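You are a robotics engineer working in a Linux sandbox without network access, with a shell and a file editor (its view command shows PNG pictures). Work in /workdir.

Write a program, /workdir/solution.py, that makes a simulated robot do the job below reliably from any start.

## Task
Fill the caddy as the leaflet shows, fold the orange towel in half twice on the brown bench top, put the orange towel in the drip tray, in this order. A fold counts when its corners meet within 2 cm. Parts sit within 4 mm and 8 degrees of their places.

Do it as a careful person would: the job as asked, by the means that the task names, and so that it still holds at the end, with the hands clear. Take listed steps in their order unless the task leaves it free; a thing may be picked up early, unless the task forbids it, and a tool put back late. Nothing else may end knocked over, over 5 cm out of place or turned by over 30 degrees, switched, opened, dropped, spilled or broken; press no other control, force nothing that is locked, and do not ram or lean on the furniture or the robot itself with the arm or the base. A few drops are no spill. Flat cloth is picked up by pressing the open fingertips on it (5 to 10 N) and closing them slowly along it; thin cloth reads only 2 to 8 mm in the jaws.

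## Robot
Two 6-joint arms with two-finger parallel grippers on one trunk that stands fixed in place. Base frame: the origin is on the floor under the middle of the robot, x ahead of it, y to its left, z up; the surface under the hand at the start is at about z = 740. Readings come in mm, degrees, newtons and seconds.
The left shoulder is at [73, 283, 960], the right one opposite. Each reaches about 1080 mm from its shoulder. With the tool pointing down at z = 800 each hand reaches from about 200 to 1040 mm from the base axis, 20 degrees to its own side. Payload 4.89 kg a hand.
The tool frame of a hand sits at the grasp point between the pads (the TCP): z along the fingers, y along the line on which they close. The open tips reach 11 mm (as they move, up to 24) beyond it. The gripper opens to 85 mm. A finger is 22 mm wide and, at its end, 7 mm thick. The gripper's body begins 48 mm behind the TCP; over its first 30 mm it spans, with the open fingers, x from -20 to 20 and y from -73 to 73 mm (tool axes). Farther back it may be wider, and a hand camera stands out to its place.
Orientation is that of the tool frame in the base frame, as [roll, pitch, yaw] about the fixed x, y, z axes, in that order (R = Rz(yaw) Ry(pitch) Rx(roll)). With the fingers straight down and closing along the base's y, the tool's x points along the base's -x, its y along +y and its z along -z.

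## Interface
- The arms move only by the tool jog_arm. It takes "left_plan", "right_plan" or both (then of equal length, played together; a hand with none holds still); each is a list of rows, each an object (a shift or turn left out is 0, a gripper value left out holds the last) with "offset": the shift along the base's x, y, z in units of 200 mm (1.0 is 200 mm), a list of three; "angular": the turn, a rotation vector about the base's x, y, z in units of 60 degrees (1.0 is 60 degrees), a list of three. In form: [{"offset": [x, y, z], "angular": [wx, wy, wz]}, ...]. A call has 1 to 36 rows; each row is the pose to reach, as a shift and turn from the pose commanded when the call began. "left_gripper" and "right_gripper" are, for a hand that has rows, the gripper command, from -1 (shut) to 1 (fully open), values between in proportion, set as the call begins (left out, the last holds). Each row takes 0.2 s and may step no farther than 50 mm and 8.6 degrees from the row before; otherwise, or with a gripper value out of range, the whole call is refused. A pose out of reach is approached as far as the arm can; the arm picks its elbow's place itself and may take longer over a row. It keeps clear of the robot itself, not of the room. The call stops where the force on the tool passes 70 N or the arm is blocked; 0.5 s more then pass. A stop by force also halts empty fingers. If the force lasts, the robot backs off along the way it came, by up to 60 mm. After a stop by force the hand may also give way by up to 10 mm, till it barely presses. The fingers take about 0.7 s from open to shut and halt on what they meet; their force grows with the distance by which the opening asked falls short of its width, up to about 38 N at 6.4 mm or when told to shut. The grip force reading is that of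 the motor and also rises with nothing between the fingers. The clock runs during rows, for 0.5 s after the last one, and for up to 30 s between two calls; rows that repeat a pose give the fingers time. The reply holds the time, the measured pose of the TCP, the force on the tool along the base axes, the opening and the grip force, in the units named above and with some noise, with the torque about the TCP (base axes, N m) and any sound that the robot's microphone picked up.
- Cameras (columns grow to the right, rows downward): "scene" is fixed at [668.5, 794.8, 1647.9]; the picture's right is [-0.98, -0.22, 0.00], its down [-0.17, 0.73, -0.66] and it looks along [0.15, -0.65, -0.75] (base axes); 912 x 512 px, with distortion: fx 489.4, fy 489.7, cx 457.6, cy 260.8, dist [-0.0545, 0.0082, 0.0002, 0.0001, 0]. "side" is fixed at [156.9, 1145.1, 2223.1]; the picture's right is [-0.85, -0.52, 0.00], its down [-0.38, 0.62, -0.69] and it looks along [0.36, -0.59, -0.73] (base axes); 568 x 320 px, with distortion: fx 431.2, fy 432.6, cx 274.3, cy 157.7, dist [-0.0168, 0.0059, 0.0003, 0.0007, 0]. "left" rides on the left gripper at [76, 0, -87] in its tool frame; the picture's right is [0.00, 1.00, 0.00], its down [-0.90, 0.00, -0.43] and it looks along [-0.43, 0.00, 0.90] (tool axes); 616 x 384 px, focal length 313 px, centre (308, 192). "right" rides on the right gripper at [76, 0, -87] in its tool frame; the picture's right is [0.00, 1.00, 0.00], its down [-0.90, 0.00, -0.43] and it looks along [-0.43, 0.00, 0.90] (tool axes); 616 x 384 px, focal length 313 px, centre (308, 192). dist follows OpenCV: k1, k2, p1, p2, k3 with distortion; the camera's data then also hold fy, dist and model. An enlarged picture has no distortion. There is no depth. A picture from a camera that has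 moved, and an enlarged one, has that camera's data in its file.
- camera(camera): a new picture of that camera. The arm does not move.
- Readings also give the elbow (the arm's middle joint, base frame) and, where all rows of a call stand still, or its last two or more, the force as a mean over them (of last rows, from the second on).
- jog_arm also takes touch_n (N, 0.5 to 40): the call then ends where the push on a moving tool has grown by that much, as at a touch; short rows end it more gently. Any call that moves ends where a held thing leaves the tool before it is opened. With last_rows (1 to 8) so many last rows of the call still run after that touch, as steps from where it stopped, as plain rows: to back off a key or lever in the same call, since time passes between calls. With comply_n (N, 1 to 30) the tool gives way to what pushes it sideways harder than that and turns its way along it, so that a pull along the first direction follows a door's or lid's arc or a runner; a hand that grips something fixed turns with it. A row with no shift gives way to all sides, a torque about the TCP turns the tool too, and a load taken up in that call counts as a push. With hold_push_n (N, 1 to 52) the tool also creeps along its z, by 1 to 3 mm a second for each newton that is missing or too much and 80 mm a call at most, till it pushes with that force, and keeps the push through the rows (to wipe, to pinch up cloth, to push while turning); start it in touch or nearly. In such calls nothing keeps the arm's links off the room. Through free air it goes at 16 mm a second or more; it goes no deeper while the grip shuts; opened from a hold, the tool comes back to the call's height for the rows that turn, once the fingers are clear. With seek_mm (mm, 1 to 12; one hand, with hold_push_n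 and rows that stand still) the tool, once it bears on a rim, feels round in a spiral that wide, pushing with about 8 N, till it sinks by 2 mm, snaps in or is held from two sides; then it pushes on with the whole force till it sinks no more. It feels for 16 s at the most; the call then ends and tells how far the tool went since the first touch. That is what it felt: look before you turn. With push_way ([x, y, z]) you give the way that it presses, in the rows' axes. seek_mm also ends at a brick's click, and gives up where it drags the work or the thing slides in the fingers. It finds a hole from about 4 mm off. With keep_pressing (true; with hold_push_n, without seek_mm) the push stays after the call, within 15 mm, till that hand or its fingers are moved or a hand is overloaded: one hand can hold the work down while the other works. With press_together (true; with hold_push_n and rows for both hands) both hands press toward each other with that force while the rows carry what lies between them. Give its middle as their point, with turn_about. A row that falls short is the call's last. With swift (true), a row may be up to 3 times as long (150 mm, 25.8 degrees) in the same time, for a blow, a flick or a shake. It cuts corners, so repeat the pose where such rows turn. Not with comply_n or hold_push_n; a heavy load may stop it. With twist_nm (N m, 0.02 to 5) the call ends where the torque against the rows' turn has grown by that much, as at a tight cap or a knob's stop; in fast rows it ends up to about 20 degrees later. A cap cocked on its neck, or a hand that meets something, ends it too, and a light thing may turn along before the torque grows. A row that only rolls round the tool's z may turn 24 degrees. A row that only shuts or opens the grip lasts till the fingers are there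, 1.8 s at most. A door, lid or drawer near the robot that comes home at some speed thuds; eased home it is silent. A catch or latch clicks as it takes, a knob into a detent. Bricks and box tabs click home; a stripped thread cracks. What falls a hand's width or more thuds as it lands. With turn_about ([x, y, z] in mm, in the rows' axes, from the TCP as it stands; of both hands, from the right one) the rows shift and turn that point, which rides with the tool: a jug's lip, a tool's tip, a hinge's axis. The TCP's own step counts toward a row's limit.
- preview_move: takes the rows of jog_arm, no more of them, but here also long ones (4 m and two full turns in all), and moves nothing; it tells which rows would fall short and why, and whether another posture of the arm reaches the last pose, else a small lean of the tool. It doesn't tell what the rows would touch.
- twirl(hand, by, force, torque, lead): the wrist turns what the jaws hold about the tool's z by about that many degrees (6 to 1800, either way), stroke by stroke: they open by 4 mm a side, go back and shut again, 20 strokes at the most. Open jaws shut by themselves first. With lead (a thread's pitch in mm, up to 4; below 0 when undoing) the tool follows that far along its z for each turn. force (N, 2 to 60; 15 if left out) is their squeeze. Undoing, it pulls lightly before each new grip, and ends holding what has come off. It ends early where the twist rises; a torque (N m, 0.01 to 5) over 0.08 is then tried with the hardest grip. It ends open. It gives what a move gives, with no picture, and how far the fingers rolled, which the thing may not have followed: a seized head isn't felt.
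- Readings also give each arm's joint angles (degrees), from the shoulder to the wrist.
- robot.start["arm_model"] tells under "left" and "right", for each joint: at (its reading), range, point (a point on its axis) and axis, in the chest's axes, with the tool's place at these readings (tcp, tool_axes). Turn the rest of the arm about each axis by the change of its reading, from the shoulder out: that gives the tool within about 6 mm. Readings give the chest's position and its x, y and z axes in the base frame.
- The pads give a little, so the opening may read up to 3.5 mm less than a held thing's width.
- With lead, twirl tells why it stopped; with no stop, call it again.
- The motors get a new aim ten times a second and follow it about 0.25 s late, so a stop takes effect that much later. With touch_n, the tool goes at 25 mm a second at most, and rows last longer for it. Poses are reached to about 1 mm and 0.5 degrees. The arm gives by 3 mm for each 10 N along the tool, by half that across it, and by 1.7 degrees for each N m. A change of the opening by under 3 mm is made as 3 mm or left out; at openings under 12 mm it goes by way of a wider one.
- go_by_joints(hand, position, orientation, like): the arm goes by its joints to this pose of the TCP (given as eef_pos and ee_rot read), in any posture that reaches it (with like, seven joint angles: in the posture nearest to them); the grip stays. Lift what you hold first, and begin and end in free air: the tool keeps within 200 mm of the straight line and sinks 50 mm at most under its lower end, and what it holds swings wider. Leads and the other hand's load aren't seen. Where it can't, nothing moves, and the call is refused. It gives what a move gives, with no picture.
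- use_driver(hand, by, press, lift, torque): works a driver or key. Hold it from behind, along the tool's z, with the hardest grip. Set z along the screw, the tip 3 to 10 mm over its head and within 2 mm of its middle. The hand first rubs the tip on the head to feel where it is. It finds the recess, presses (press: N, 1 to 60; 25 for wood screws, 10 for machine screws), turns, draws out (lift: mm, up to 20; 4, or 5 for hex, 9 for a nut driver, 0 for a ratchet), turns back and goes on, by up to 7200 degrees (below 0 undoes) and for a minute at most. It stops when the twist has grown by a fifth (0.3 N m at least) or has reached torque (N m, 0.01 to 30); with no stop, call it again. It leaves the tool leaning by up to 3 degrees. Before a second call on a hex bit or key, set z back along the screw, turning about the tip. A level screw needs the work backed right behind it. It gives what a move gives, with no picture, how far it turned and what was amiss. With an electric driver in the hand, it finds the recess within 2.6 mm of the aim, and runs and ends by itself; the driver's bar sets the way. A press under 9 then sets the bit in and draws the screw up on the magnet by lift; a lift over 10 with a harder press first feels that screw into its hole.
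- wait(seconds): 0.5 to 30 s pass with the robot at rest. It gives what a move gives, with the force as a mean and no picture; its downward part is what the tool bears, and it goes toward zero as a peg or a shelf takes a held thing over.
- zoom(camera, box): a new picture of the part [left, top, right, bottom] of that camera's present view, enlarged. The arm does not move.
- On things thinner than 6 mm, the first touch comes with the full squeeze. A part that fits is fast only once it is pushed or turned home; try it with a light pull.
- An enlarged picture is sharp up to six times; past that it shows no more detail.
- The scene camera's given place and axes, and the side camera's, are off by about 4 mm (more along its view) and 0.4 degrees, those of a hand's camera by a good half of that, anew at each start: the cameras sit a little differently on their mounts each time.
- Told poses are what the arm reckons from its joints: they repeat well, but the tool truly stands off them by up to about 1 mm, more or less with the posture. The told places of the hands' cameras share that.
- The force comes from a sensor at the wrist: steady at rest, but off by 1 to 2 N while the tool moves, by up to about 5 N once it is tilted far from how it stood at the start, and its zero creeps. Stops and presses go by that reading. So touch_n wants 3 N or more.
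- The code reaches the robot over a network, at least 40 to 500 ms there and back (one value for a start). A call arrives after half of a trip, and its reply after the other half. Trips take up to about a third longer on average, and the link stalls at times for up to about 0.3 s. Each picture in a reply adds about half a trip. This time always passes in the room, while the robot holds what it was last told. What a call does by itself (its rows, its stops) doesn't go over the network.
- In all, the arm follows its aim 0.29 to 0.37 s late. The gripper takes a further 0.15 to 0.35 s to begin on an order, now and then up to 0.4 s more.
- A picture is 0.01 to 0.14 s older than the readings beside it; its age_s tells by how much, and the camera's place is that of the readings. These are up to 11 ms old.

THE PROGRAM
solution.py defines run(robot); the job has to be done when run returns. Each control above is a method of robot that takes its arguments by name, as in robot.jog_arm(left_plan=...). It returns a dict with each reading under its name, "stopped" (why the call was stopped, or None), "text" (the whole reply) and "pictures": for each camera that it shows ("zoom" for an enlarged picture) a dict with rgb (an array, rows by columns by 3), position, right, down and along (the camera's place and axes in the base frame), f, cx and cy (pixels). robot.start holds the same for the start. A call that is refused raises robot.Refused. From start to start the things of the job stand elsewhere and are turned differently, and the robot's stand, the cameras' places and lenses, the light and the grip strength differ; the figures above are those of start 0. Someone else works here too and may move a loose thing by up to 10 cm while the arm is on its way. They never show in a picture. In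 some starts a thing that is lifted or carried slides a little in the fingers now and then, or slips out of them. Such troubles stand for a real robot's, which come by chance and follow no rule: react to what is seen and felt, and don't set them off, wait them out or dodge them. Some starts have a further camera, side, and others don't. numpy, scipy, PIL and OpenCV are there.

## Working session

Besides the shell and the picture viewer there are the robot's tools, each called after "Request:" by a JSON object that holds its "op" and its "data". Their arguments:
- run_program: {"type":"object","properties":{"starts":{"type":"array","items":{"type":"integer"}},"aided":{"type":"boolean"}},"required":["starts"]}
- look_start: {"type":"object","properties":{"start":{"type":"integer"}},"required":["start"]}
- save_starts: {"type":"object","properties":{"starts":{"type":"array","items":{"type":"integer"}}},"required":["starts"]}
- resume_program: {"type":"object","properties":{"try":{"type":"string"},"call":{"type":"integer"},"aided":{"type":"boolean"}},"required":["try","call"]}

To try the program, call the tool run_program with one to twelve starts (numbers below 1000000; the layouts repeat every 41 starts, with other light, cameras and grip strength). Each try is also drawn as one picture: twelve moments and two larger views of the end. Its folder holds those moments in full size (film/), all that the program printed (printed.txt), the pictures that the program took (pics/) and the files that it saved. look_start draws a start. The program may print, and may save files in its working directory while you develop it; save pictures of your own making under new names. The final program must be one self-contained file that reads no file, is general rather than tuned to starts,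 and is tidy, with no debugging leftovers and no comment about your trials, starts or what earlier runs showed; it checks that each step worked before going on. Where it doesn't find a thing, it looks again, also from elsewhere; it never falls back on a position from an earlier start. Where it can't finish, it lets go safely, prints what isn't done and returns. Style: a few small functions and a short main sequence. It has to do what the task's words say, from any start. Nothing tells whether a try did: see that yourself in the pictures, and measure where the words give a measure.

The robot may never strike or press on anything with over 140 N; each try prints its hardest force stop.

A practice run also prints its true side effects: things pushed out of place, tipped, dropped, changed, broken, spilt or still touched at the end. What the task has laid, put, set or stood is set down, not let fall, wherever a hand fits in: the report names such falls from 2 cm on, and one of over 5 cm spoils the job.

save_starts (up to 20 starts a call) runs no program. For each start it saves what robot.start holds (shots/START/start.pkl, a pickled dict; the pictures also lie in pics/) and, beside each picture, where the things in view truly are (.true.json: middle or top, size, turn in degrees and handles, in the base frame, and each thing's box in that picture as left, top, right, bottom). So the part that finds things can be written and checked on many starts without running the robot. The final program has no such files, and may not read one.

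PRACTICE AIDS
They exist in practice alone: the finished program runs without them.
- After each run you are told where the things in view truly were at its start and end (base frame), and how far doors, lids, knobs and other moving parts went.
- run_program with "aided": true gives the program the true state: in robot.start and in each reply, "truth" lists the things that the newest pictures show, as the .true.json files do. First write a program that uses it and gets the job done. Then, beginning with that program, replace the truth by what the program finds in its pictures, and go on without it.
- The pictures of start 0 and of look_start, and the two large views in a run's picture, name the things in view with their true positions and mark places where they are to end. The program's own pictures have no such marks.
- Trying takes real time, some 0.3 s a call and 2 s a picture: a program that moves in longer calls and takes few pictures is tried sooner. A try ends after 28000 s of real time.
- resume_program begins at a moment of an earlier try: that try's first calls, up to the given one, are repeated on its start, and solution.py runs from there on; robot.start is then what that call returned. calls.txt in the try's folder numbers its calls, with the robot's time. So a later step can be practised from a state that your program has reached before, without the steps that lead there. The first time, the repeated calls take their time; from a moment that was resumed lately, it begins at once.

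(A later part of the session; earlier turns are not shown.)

Request:
{"op": "resume_program", "data": {"try": "029_start12", "call": 56, "aided": true}}

```text
start 12: the program ran to its end; ended at 135 s after 19 calls; force stops 0; side effects: none; picture: runs/031_start12/film.png
truly, at the start (base frame, mm): mains filter middle [935.0, 248.0, 767.0], turned -50.0 degrees; grease tub middle [850.0, 507.0, 759.0], turned -89.0 degrees; blanking cap middle [845.0, 281.0, 750.0], turned -83.0 degrees; door catch middle [937.0, 321.0, 754.0], turned -82.0 degrees; sealed bearing middle [843.0, 349.0, 747.0], turned -67.0 degrees; thermostat middle [1050.0, 487.0, 755.0], turned -91.0 degrees; tape reel middle [989.0, 395.0, 748.0], turned -101.0 degrees; motor brush middle [840.0, 449.0, 754.0], turned -99.0 degrees; orange towel middle [805.0, -15.0, 744.0], its own corners [[671.0, -225.0, 743.0], [944.0, -225.0, 743.0], [953.0, 192.0, 743.0], [657.0, 194.0, 744.0]], 99% lying open; brown bench top top [960.0, 0.0, 740.0], turned -90.0 degrees; drip top [898.0, -391.0, 744.0], turned -77.0 degrees; spares caddy middle [710.0, 370.0, 748.0], turned -90.0 degrees; drip tray middle [898.0, -391.0, 752.0], turned -77.0 degrees
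truly, at the end (base frame, mm): mains filter middle [935.0, 248.0, 767.0], turned -50.0 degrees; grease tub middle [850.0, 507.0, 759.0], turned -89.0 degrees; blanking cap middle [845.0, 281.0, 750.0], turned -83.0 degrees; door catch middle [937.0, 321.0, 754.0], turned -82.0 degrees; sealed bearing middle [843.0, 349.0, 747.0], turned -67.0 degrees; thermostat middle [1050.0, 487.0, 755.0], turned -91.0 degrees; tape reel middle [989.0, 395.0, 748.0], turned -101.0 degrees; motor brush middle [840.0, 449.0, 754.0], turned -99.0 degrees; orange towel middle [914.0, -404.0, 756.0], its own corners [[813.0, -362.0, 764.0], [800.0, -370.0, 759.0], [796.0, -371.0, 753.0], [796.0, -367.0, 747.0]], 27% lying open; brown bench top top [960.0, 0.0, 740.0], turned -90.0 degrees; drip top [898.0, -391.0, 744.0], turned -77.0 degrees; drip tray middle [898.0, -391.0, 752.0], turned -77.0 degrees; spares caddy middle [710.0, 370.0, 748.0], turned -90.0 degrees
s [[577, -9, 760], [568, -13, 753], [569, -14, 746], [569, -13, 740]] top 773.0 pairs 9 1 spread 9.8
grip t=116.3 | r [564.9, -57.1, 755.2] F[2.5, -1.8, 2.8] w9.9 g20.4
gripped [[579, -11, 769], [571, -14, 763], [571, -14, 755], [569, -14, 745]] top 771.0 pairs 8 2 spread 10.4
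[[10, 3], [2, 0], [2, 0]]
hang [[750, -12, 993], [741, -14, 996], [733, -15, 991], [725, -14, 987]] top 996.0 pairs 9 8 spread 25.1
down [[834, -360, 790], [823, -365, 789], [817, -368, 781], [808, -369, 773]] top 790.0 pairs 12 9 spread 27.5
[[27, 3], [16, 1], [9, -1]]
tray [[813, -362, 764], [800, -370, 759], [796, -371, 753], [796, -367, 747]] top 776.0 pairs 15 4 spread 19.2
[[18, 1], [3, -4], [-1, -4]]
```

```bash
cd /workdir && ls && cat dev/base.py && cat runs/029_start12/solution.py | tail -n 120
```

```text
dev
pics
runs
shots
solution.py
start0
v
import numpy as np, cv2, pickle
from scipy.spatial.transform import Rotation as Rot
def Rdown(yaw=0,pitch=0):
    return (Rot.from_euler('z',yaw,degrees=True)*Rot.from_euler('y',-pitch,degrees=True)*Rot.from_euler('y',180,degrees=True))
def G(w): return float(np.clip(w/42.5-1,-1,1))
def proj(p,P):
    d=np.array(P,float)-p['position']; z=d@p['along']
    return np.array([p['cx']+p['f']*(d@p['right'])/z,p['cy']+p['f']*(d@p['down'])/z])
class Bot:
    def __init__(s,robot):
        s.r=robot; s.last=robot.start; s.scene=robot.start['pictures'].get('scene') if 'pictures' in robot.start else None
    def pose(s,h): return np.array(s.last[h+'_eef_pos']),Rot.from_euler('xyz',s.last[h+'_ee_rot'],degrees=True)
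    def path(s,paths,grip=None,hold=0,**kw):
        a={}
        for h,pts in paths.items():
            p0,R0=s.pose(h)
            rows=[dict(offset=list((np.array(p,float)-p0)/200),angular=list(((R0 if R is None else R)*R0.inv()).as_rotvec(degrees=True)/60)) for p,R in pts]
            a[h+'_plan']=rows+[rows[-1]]*hold
            if grip is not None: a[h+'_gripper']=G(grip)
        s.last=s.r.jog_arm(**a,**kw)
        if s.last['stopped'] and 'as much as was asked' not in s.last['stopped']: print('stopped',s.last['stopped'])
        return s.last
    def go(s,tg,step=45,**kw):
        n=1; D={}
        for h,(p,R) in tg.items():
            p0,R0=s.pose(h); R=R0 if R is None else R
            d=np.array(p,float)-p0; w=(R*R0.inv()).as_rotvec(degrees=True); D[h]=(p0,R0,d,w)
            n=int(max(n,np.ceil(np.linalg.norm(d)/step),np.ceil(np.linalg.norm(w)/8)))
        return s.path({h:[(p0+d*k/n,Rot.from_rotvec(w*k/n,degrees=True)*R0) for k in range(1,n+1)] for h,(p0,R0,d,w) in D.items()},**kw)
    def move(s,h,p,R=None,**kw): return s.go({h:(p,R)},**kw)
    def by(s,h,d,**kw): return s.move(h,s.pose(h)[0]+d,**kw)
    def still(s,hs,n=1,grip=None,**kw):
        a={}
        for h in hs:
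            a[h+'_plan']=[{'offset':[0,0,0]}]*n
            if grip is not None: a[h+'_gripper']=G(grip)
        s.last=s.r.jog_arm(**a,**kw)
        if s.last['stopped'] and 'as much as was asked' not in s.last['stopped']: print('stopped',s.last['stopped'])
        return s.last
    def say(s,tag,*hs):
        l=s.last
        print(f"{tag} t={l['time']}",*[f"| {h[0]} {l[h+'_eef_pos']} F{l[h+'_contact_force']} w{l[h+'_gripper_width']} g{l[h+'_grip_force']}" for h in hs])
        for ln in l['text'].split('\n'):
            if 'as much as was asked' not in ln and not any(ln.startswith(k) for k in('time','left_','right_','chest','left joints','right joints')): print('    #',ln)
    def zoom(s,P,size=200,cam='scene'):
        if s.scene is None: s.scene=s.r.camera(camera='scene')['pictures']['scene']
        p=s.scene if cam=='scene' else s.r.start['pictures'][cam]
        u,v=proj(p,P); r=size/2*p['f']/np.linalg.norm(np.array(P)-p['position']); H,W=p['rgb'].shape[:2]
        box=[int(max(0,u-r*1.78)),int(max(0,v-r)),int(min(W,u+r*1.78)),int(min(H,v+r))]
        return s.r.zoom(camera=cam,box=box)
    def towel(s,tag='',r=None):
        r=r or s.r.camera(camera='scene')
        for t in r.get('truth',[]):
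            if 'towel' in t['name']:
                print('TOWEL',tag,[[int(a) for a in c] for c in t['own_corners']],t['top_z'],{k:v for k,v in t.items() if k not in('name','own_corners','corners','top_z','centre')}); return np.array(t['own_corners'])
def tipext(w): return np.interp(w,[0,12,25,40,55,70,85],[23.9,24.6,24.2,22.5,20,16.2,11.1])
def tcp(tip,R,w=4): return np.array(tip,float)-R.apply([0,0,tipext(w)])
H=['left','right']
def pinch(b,h,P,R,W,push=7,shift=None,quiet=False):
    b.move(h,tcp(np.array(P)+[0,0,50],R),R,grip=W)
    b.move(h,tcp(np.array(P)+[0,0,10],R,W),R,hold=1)
    b.by(h,[0,0,-25],step=4,touch_n=3)
    b.still([h],4,hold_push_n=push)
    if shift is None: b.still([h],4,grip=0,hold_push_n=push)
    else: b.by(h,shift,step=np.linalg.norm(shift)/8,grip=0,hold_push_n=push)
    if not quiet: b.say('shut',h)
    return b.last[h+'_gripper_width']
def arc(b,S,E,Rf,height,fs,show=None,n=6):
    def pt(h,f):
        a=np.pi*f; R=Rf(h,f)
        p=S[h]+(E[h]-S[h])*(1-np.cos(a))/2+[0,0,height*np.sin(a)]
        return tcp(p,R),R
    for f0,f1 in zip(fs,fs[1:]):
        b.path({h:[pt(h,f) for f in np.linspace(f0,f1,n+1)[1:]] for h in S}); b.say('arc',*S)
        if show: show(f1)
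def tip(b,h): p,R=b.pose(h); return p+R.apply([0,0,24])
def Ry(a): return Rot.from_euler('y',-a,degrees=True)
def Rx(a): return Rot.from_euler('x',a,degrees=True)
def pinch2(b,P,R,W,push=7,shift=None):
    hs=list(P)
    b.go({h:(tcp(np.array(P[h])+[0,0,50],R[h]),R[h]) for h in hs},grip=W)
    b.go({h:(tcp(np.array(P[h])+[0,0,6],R[h],W),R[h]) for h in hs},hold=1)
    b.still(hs,8,hold_push_n=push); b.say('press',*hs)
    if shift is None: b.still(hs,4,grip=0,hold_push_n=push)
    else: b.go({h:(b.pose(h)[0]+shift,None) for h in hs},step=np.linalg.norm(shift)/8,grip=0,hold_push_n=push)
    b.say('shut',*hs)
def tips(b,T,R,w=4,**kw): return b.go({h:(tcp(T[h],R[h],w),R[h]) for h in T},**kw)
def lay(b,hs,R,u,L,lean,zend=12,show=None,zt=740,back=0):
    """hands hold a hanging fold of length L; u: direction in which the fold travels"""
    S={h:tip(b,h) for h in hs}; ax=np.cross(u,[0,0,1.])
    def pt(h,f):
        Rr=Rot.from_rotvec(-ax*lean*min(1,f*1.2),degrees=True)*R[h]
        p=S[h]+np.array(u)*(L+back)*f; p[2]=S[h][2]+(zt+zend-S[h][2])*f
        return tcp(p,Rr),Rr
    for f0,f1 in((0,.5),(.5,1)):
        b.path({h:[pt(h,f) for f in np.linspace(f0,f1,9)[1:]] for h in hs}); b.say('lay',*hs)
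        if show: show(f1)
def lay(b,hs,R,u,L,lean,zend=12,show=None,zt=740,run=100,dip=25,extra=15,step=20):
    """tips start L+8 over the top"""
    S={h:tip(b,h) for h in hs}; ax=np.cross(u,[0,0,1.]); u=np.array(u,float)
    key=[(0,L+8),(run,L-dip),(run+(L-dip)*.6+extra,(L-dip)*.5+zend*.5),(run+L-dip+extra,zend)]
    for (d0,z0),(d1,z1) in zip(key,key[1:]):
        n=int(np.ceil(np.hypot(d1-d0,z1-z0)/step))
        def pt(h,f):
            Rr=Rot.from_rotvec(-ax*lean,degrees=True)*R[h]
            p=S[h]+u*(d0+(d1-d0)*f); p[2]=zt+z0+(z1-z0)*f
            return tcp(p,Rr),Rr
        b.path({h:[pt(h,f) for f in np.linspace(0,1,n+1)[1:]] for h in hs}); #b.say('lay',*hs)
        if show: show(d1)
def leaned(R,u,lean): return {h:Rot.from_rotvec(-np.cross(u,[0,0,1.])*lean,degrees=True)*R[h] for h in R}
def spread(C): return round(max(np.linalg.norm((a-c)[:2]) for a in C for c in C),1)
def lay(b,hs,R,u,L,lean,zend=12,show=None,zt=740,run=100,dip=25,extra=15,step=20,lean2=None):
    S={h:tip(b,h) for h in hs}; ax=np.cross(u,[0,0,1.]); u=np.array(u,float); lean2=lean if lean2 is None else lean2
    key=np.array([(0,L+8,lean),(run,L-dip,lean),(run+(L-dip)*.6+extra,(L-dip)*.5+zend*.5,(lean+lean2)/2),(run+L-dip+extra,zend,lean2)])
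    for k0,k1 in zip(key,key[1:]):
        n=int(np.ceil(np.linalg.norm((k1-k0)[:2])/step))
        def pt(h,f):
            d,z,l=k0+(k1-k0)*f
            Rr=Rot.from_rotvec(-ax*l,degrees=True)*R[h]
            p=S[h]+u*d; p[2]=zt+z
            return tcp(p,Rr),Rr
        b.path({h:[pt(h,f) for f in np.linspace(0,1,n+1)[1:]] for h in hs})
        if show: show(k1[0])
def follow(b,hs,R,u,key,show=None,zt=740,step=20):
    """key: rows of (distance along u, tip height, lean), from where the tips are"""
    S={h:tip(b,h) for h in hs}; ax=np.cross(u,[0,0,1.]); u=np.array(u,float); key=np.array(key,float)
    for k0,k1 in zip(key,key[1:]):
        n=int(max(np.ceil(np.linalg.norm((k1-k0)[:2])/step),np.ceil(abs(k1[2]-k0[2])/5)))
        def pt(h,f):
            d,z,l=k0+(k1-k0)*f
            Rr=Rot.from_rotvec(-ax*l,degrees=True)*R[h]
            p=S[h]+u*d; p[2]=zt+z
            return tcp(p,Rr),Rr
        b.path({h:[pt(h,f) for f in np.linspace(0,1,n+1)[1:]] for h in hs})
        if show: show(k1[0])
def rel(C): return np.round(C-C[0]).astype(int)[1:].tolist(),spread(C)
def Rz(a): return Rot.from_euler('z',a,degrees=True)
    b.go({'left':([600,450,1000],Rdown()),'right':([700,-50,900],R)},grip=85)
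    b.move(h,tcp(M+[0,0,12],R,85),R,hold=1)
    b.still([h],8,hold_push_n=push); b.say('press',h)
    p=b.pose(h)[0]
    key=lambda f:(np.array([np.interp(f,[0,.5,.8,1],[p[0],to[0]+15,to[0]+15,to[0]]),p[1]+(to[1]-p[1])*f,p[2]]),Rdown(phi-90-phi*min(1,f/.85)))
    b.path({h:[key(f) for f in np.linspace(0,1,25)[1:]]},hold_push_n=push); b.say('turned',h)
    b.by(h,[0,0,60])
    return T(b,'turned',([760,-25,750],330))
def ortho(p,z,x0,x1,y0,y1,res=1.):
    X,Y=np.meshgrid(np.arange(x0,x1,res),np.arange(y0,y1,res),indexing='ij')
    d=np.stack([X,Y,np.full(X.shape,z)],-1)-p['position']; w=d@p['along']
    return cv2.remap(np.ascontiguousarray(p['rgb']),(p['cx']+p['f']*(d@p['right'])/w).astype('f4'),(p['cy']+p['f']*(d@p['down'])/w).astype('f4'),cv2.INTER_LINEAR)
def orange(im):
    f=cv2.GaussianBlur(im,(0,0),1).astype(float)+1
    return (f[...,0]/f[...,1]>1.6)&(f[...,0]/f[...,2]>1.9)&(f[...,0]>40)
def nearend(b,C):
    c=C[0]; pic=b.zoom([c[0]+40,c[1]-60,750],260)['pictures']['zoom']
    m=orange(ortho(pic,751,c[0]-80,c[0]+140,c[1]-190,c[1]+60)).astype('u1')
    n,lab,st,cen=cv2.connectedComponentsWithStats(m); k=lab[80+25,190-30]
    P=np.argwhere(lab==k)+[c[0]-80,c[1]-190]
    (u,v),(w,h),a=cv2.minAreaRect(P.astype('f4')); a=(a+45)%90-45
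    Q=P@Rz(a).as_matrix()[:2,:2]; E=Rz(a).apply([np.percentile(Q[:,0],2),(Q[:,1].min()+Q[:,1].max())/2,747]); print('end',E.round(),round(a),round(w),round(h))
    return E,a
def slide(b,h,P,a0,Q,a1,z,push=5,W=85):
    R=Rdown(a0); P=np.array([P[0],P[1],z],float)
    b.move(h,tcp(P+[0,0,50],R,W),R,grip=W); b.move(h,tcp(P+[0,0,4],R,W),R,hold=1)
    b.still([h],8,hold_push_n=push); p=b.pose(h)[0]
    b.move(h,[Q[0],Q[1],p[2]],Rdown(a1),step=8,hold_push_n=push); b.by(h,[0,0,50])
def facegrip(b,E,a,lean=75,deep=24,W=40,z=746):
    h='right'; R=Rz(a)*Ry(lean)*Rdown(-90); u=Rz(a).apply([1,0,0]); P=np.array([E[0],E[1],z])+u*deep
    b.move(h,tcp(P-u*60+[0,0,110],R),Rz(a)*Ry(35)*Rdown(-90),grip=W)
    b.move(h,tcp(P-u*50,R),R); b.r.camera(camera=h)
    b.move(h,tcp(P,R),R,step=10,hold=1)
    b.still([h],1,grip=0); b.say('grip',h); b.r.camera(camera=h)
    return P
def trace(b,h,keys,yaw=-90,step=25,hold=0,a=0):
    """keys: x,y,z,lean of the tip"""
    keys=np.array(keys,float); rows=[]
    for k0,k1 in zip(keys,keys[1:]):
        n=int(max(1,np.ceil(np.linalg.norm((k1-k0)[:3])/step),np.ceil(abs(k1[3]-k0[3])/4.5)))
        rows+=[k0+(k1-k0)*f for f in np.linspace(0,1,n+1)[1:]]
    for i in range(0,len(rows),30):
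        Rs=[Rz(a)*Ry(r[3])*Rdown(yaw) for r in rows[i:i+30]]
        b.path({h:[(tcp(r[:3],R),R) for r,R in zip(rows[i:i+30],Rs)]},hold=hold if i+30>=len(rows) else 0)
        for ln in b.last['text'].split('\n'):
            if 'row' in ln: print('  #',ln[:200])
def sfold(b,P,y=-40,x0=600,lean=75):
    h='right'; Z=lambda tag,z=850,s=420:T(b,tag,([680,y,z],s))
    trace(b,h,[[*P,lean],[P[0],P[1],800,55],[560,y,950,20],[540,y,1150,0]],hold=4); Z('hang',950,520)
    trace(b,h,[[540,y,1150,0],[540,y,1080,0],[600,y,1070,0],[740,y,1020,0],[x0+265,y,925,0]],hold=2); C=Z('laid')
    x0=C[2:,0].mean(); yy=y
    trace(b,h,[[865,y,925,0],[x0+200,y,915,10],[x0+110,y,860,40],[x0+50,y,800,65]],hold=1); C=Z('over',790,300)
    d=(C[2:].mean(0)-C[:2].mean(0)); yy=y+d[1]
    trace(b,h,[[x0+50,y,800,65],[C[2:,0].mean()+24,yy,768,75]],hold=1); C=Z('down',760,220)
    b.still([h],3,grip=18); b.by(h,[-50,0,8],step=10)
    b.move(h,[520,-200,950],Rdown(-45,20),grip=85)
    return T(b,'fold2',([700,y,750],240))
def orange(im):
    f=cv2.GaussianBlur(im,(0,0),1).astype(float)+1
    return (f[...,0]/f[...,1]>1.45)&(f[...,0]/f[...,2]>1.6)&(f[...,0]>40)
def nearend(b,C):
    c=C[0]; pic=b.zoom([c[0]+40,c[1]-60,750],260)['pictures']['zoom']
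    m=orange(ortho(pic,751,c[0]-80,c[0]+140,c[1]-190,c[1]+60)).astype('u1')
    n,lab,st,cen=cv2.connectedComponentsWithStats(m); k=min((i for i in range(1,n) if st[i,4]>2000),key=lambda i:cen[i][1])
    P=np.argwhere(lab==k)+[c[0]-80,c[1]-190]
    (u,v),(w,h),a=cv2.minAreaRect(P.astype('f4')); a=(a+45)%90-45
    Q=P@Rz(a).as_matrix()[:2,:2]; E=Rz(a).apply([np.percentile(Q[:,0],4),(Q[:,1].min()+Q[:,1].max())/2,747]); print('end',E.round(),round(a),round(w),round(h))
    return E,a
def fold1(b,C,xe=770,ye=-10,phi1=0,pre=4):
    A,B=(C[0]+C[1])/2,(C[2]+C[3])/2; M=(A+B)/2-[pre,0,0]; s=np.linalg.norm(B-A)/2-16; phi=np.degrees(np.arctan2(A[0]-B[0],B[1]-A[1]))
    pairpinch(b,M,phi,s,0,42)
    u=Rz(phi1).apply([1,0,0]); E=np.array([xe,ye,740.]); k=lambda d,z,l:[*(E-u*d+[0,0,z]),phi1,l]
    pairpath(b,[[*M,phi,0],[M[0],M[1],890,phi,0],k(250,150,30),k(250,105,30)],s,0,hold=2)
    pairpath(b,[k(250,105,30),k(110,85,30),k(0,12,35)],s,0)
    b.still(H,3,grip=20)
    b.go({h:(b.pose(h)[0]+u*25+[0,0,60],None) for h in H},step=15)
    return T(b,'fold1')
def turn1(b,C,to=(780,-40),push=5,over=15):
    h='right'; M,phi=stripframe(C); R=Rdown(phi-90)
    b.go({'left':([600,450,1000],Rdown()),'right':([700,-50,900],R)},grip=85)
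    b.move(h,tcp(M+[0,0,12],R,85),R,hold=1)
    b.still([h],8,hold_push_n=push)
    p=b.pose(h)[0]
    key=lambda f:(np.array([np.interp(f,[0,.5,1],[p[0],to[0]+25,to[0]+25]),p[1]+(to[1]-p[1])*f,p[2]]),Rdown(phi-90-(phi+over)*f))
    b.path({h:[key(f) for f in np.linspace(0,1,25)[1:]]},hold_push_n=push)
    b.by(h,[0,0,60])
    return T(b,'turned',([760,-25,750],330))
def sfold(b,P,y=-90,xt=895,lean=82,adv=0):
    h='right'; Z=lambda tag,z=850,s=420:T(b,tag,([680,y,z],s))
    trace(b,h,[[*P,lean],[P[0],P[1],800,55],[560,y,950,20],[540,y,1150,0]],hold=4); C=T(b,'hang'); depth=C[:2,2].mean()-1150+3
    trace(b,h,[[540,y,1150,0],[540,y,1080,0],[600,y,1070,0],[740,y,1020,0],[xt,y,925,5]],hold=2); C=Z('laid')
    xf=C[2:,0].mean()+depth; yy=C[3,1]-73
    trace(b,h,[[xt,y,925,5],[xf+160-adv,yy,915,15],[xf+68-adv,yy,860,45],[xf+12-adv/2,yy,800,68]],hold=1); T(b,'over')
    trace(b,h,[[xf+12-adv/2,yy,800,68],[xf,yy,768,75]],hold=1); T(b,'down')
    b.still([h],3,grip=18); b.by(h,[-50,0,8],step=10)
    b.move(h,[560,-200,900],Rdown(-45,20),grip=85)
    return T(b,'fold2',([700,y,750],240))
def carry(b,C,lean=45,glean=82):
    h='right'
    E=np.array([C[:,0].mean(),C[:,1].mean()-72,0])
    slide(b,h,E+[75,0,0],0,[570+75,E[1]],0,764); b.move(h,[560,-200,900],Rdown(-45,20)); C=T(b,'slid',([700,-90,750],240))
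    P=facegrip(b,[567,C[:,1].mean()-72],0,lean=glean,deep=22,W=75,z=752); T(b,'gripped')
    trace(b,h,[[*P,glean],[P[0]+10,P[1],800,60],[680,P[1],900,35],[740,P[1],975,25]],hold=2); r=b.zoom([740,-90,850],330); T(b,'hang')
    t=[t for t in b.r.camera(camera='scene')['truth'] if t['name']=='drip tray'][0]; a=t['yaw']+90; c=np.array(t['centre']); c[2]=744; u=Rz(a).apply([1,0,0])
    k=lambda d,z,l:[*(c+u*d+[0,0,z]),l]
    R=Rz(a)*Ry(30)*Rdown(-90); b.move(h,tcp(k(110,235,0)[:3],R),R,step=25,hold=3)
    trace(b,h,[k(110,235,30),k(110,185,30),k(50,160,30),k(-10,110,35)],a=a); T(b,'half',([*c[:2],800],330))
    trace(b,h,[k(-10,110,35),k(-45,60,40),k(-62,24,lean)],a=a,step=15,hold=1); T(b,'down',([*c[:2],770],330)); b.say('down',h)
    b.still([h],3,grip=32); b.by(h,-u*35+[0,0,25],step=8); b.by(h,[0,0,100])
    b.move(h,[600,-300,950],Rdown(-45),grip=85)
    return T(b,'tray',([*c[:2],750],300))
def run(robot):
    b=Bot(robot)
    C=flatten(b); C=fold1(b,C); C=turn1(b,C)
    b.move('right',[750,-250,950],Rdown(-45)); E,a=nearend(b,C); E=C[1]+Rz(a).apply([0,-75,0])
    slide(b,'right',E+Rz(a).apply([75,0,0]),a,[570+75,-90],0,752)
    b.move('right',[600,-250,950],Rdown(-45)); C=T(b,'sq',([600,-40,760],220))
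    P=facegrip(b,[567,C[1][1]-76],0,lean=82,deep=22,W=66)
    C=sfold(b,P)
    carry(b,C)
```

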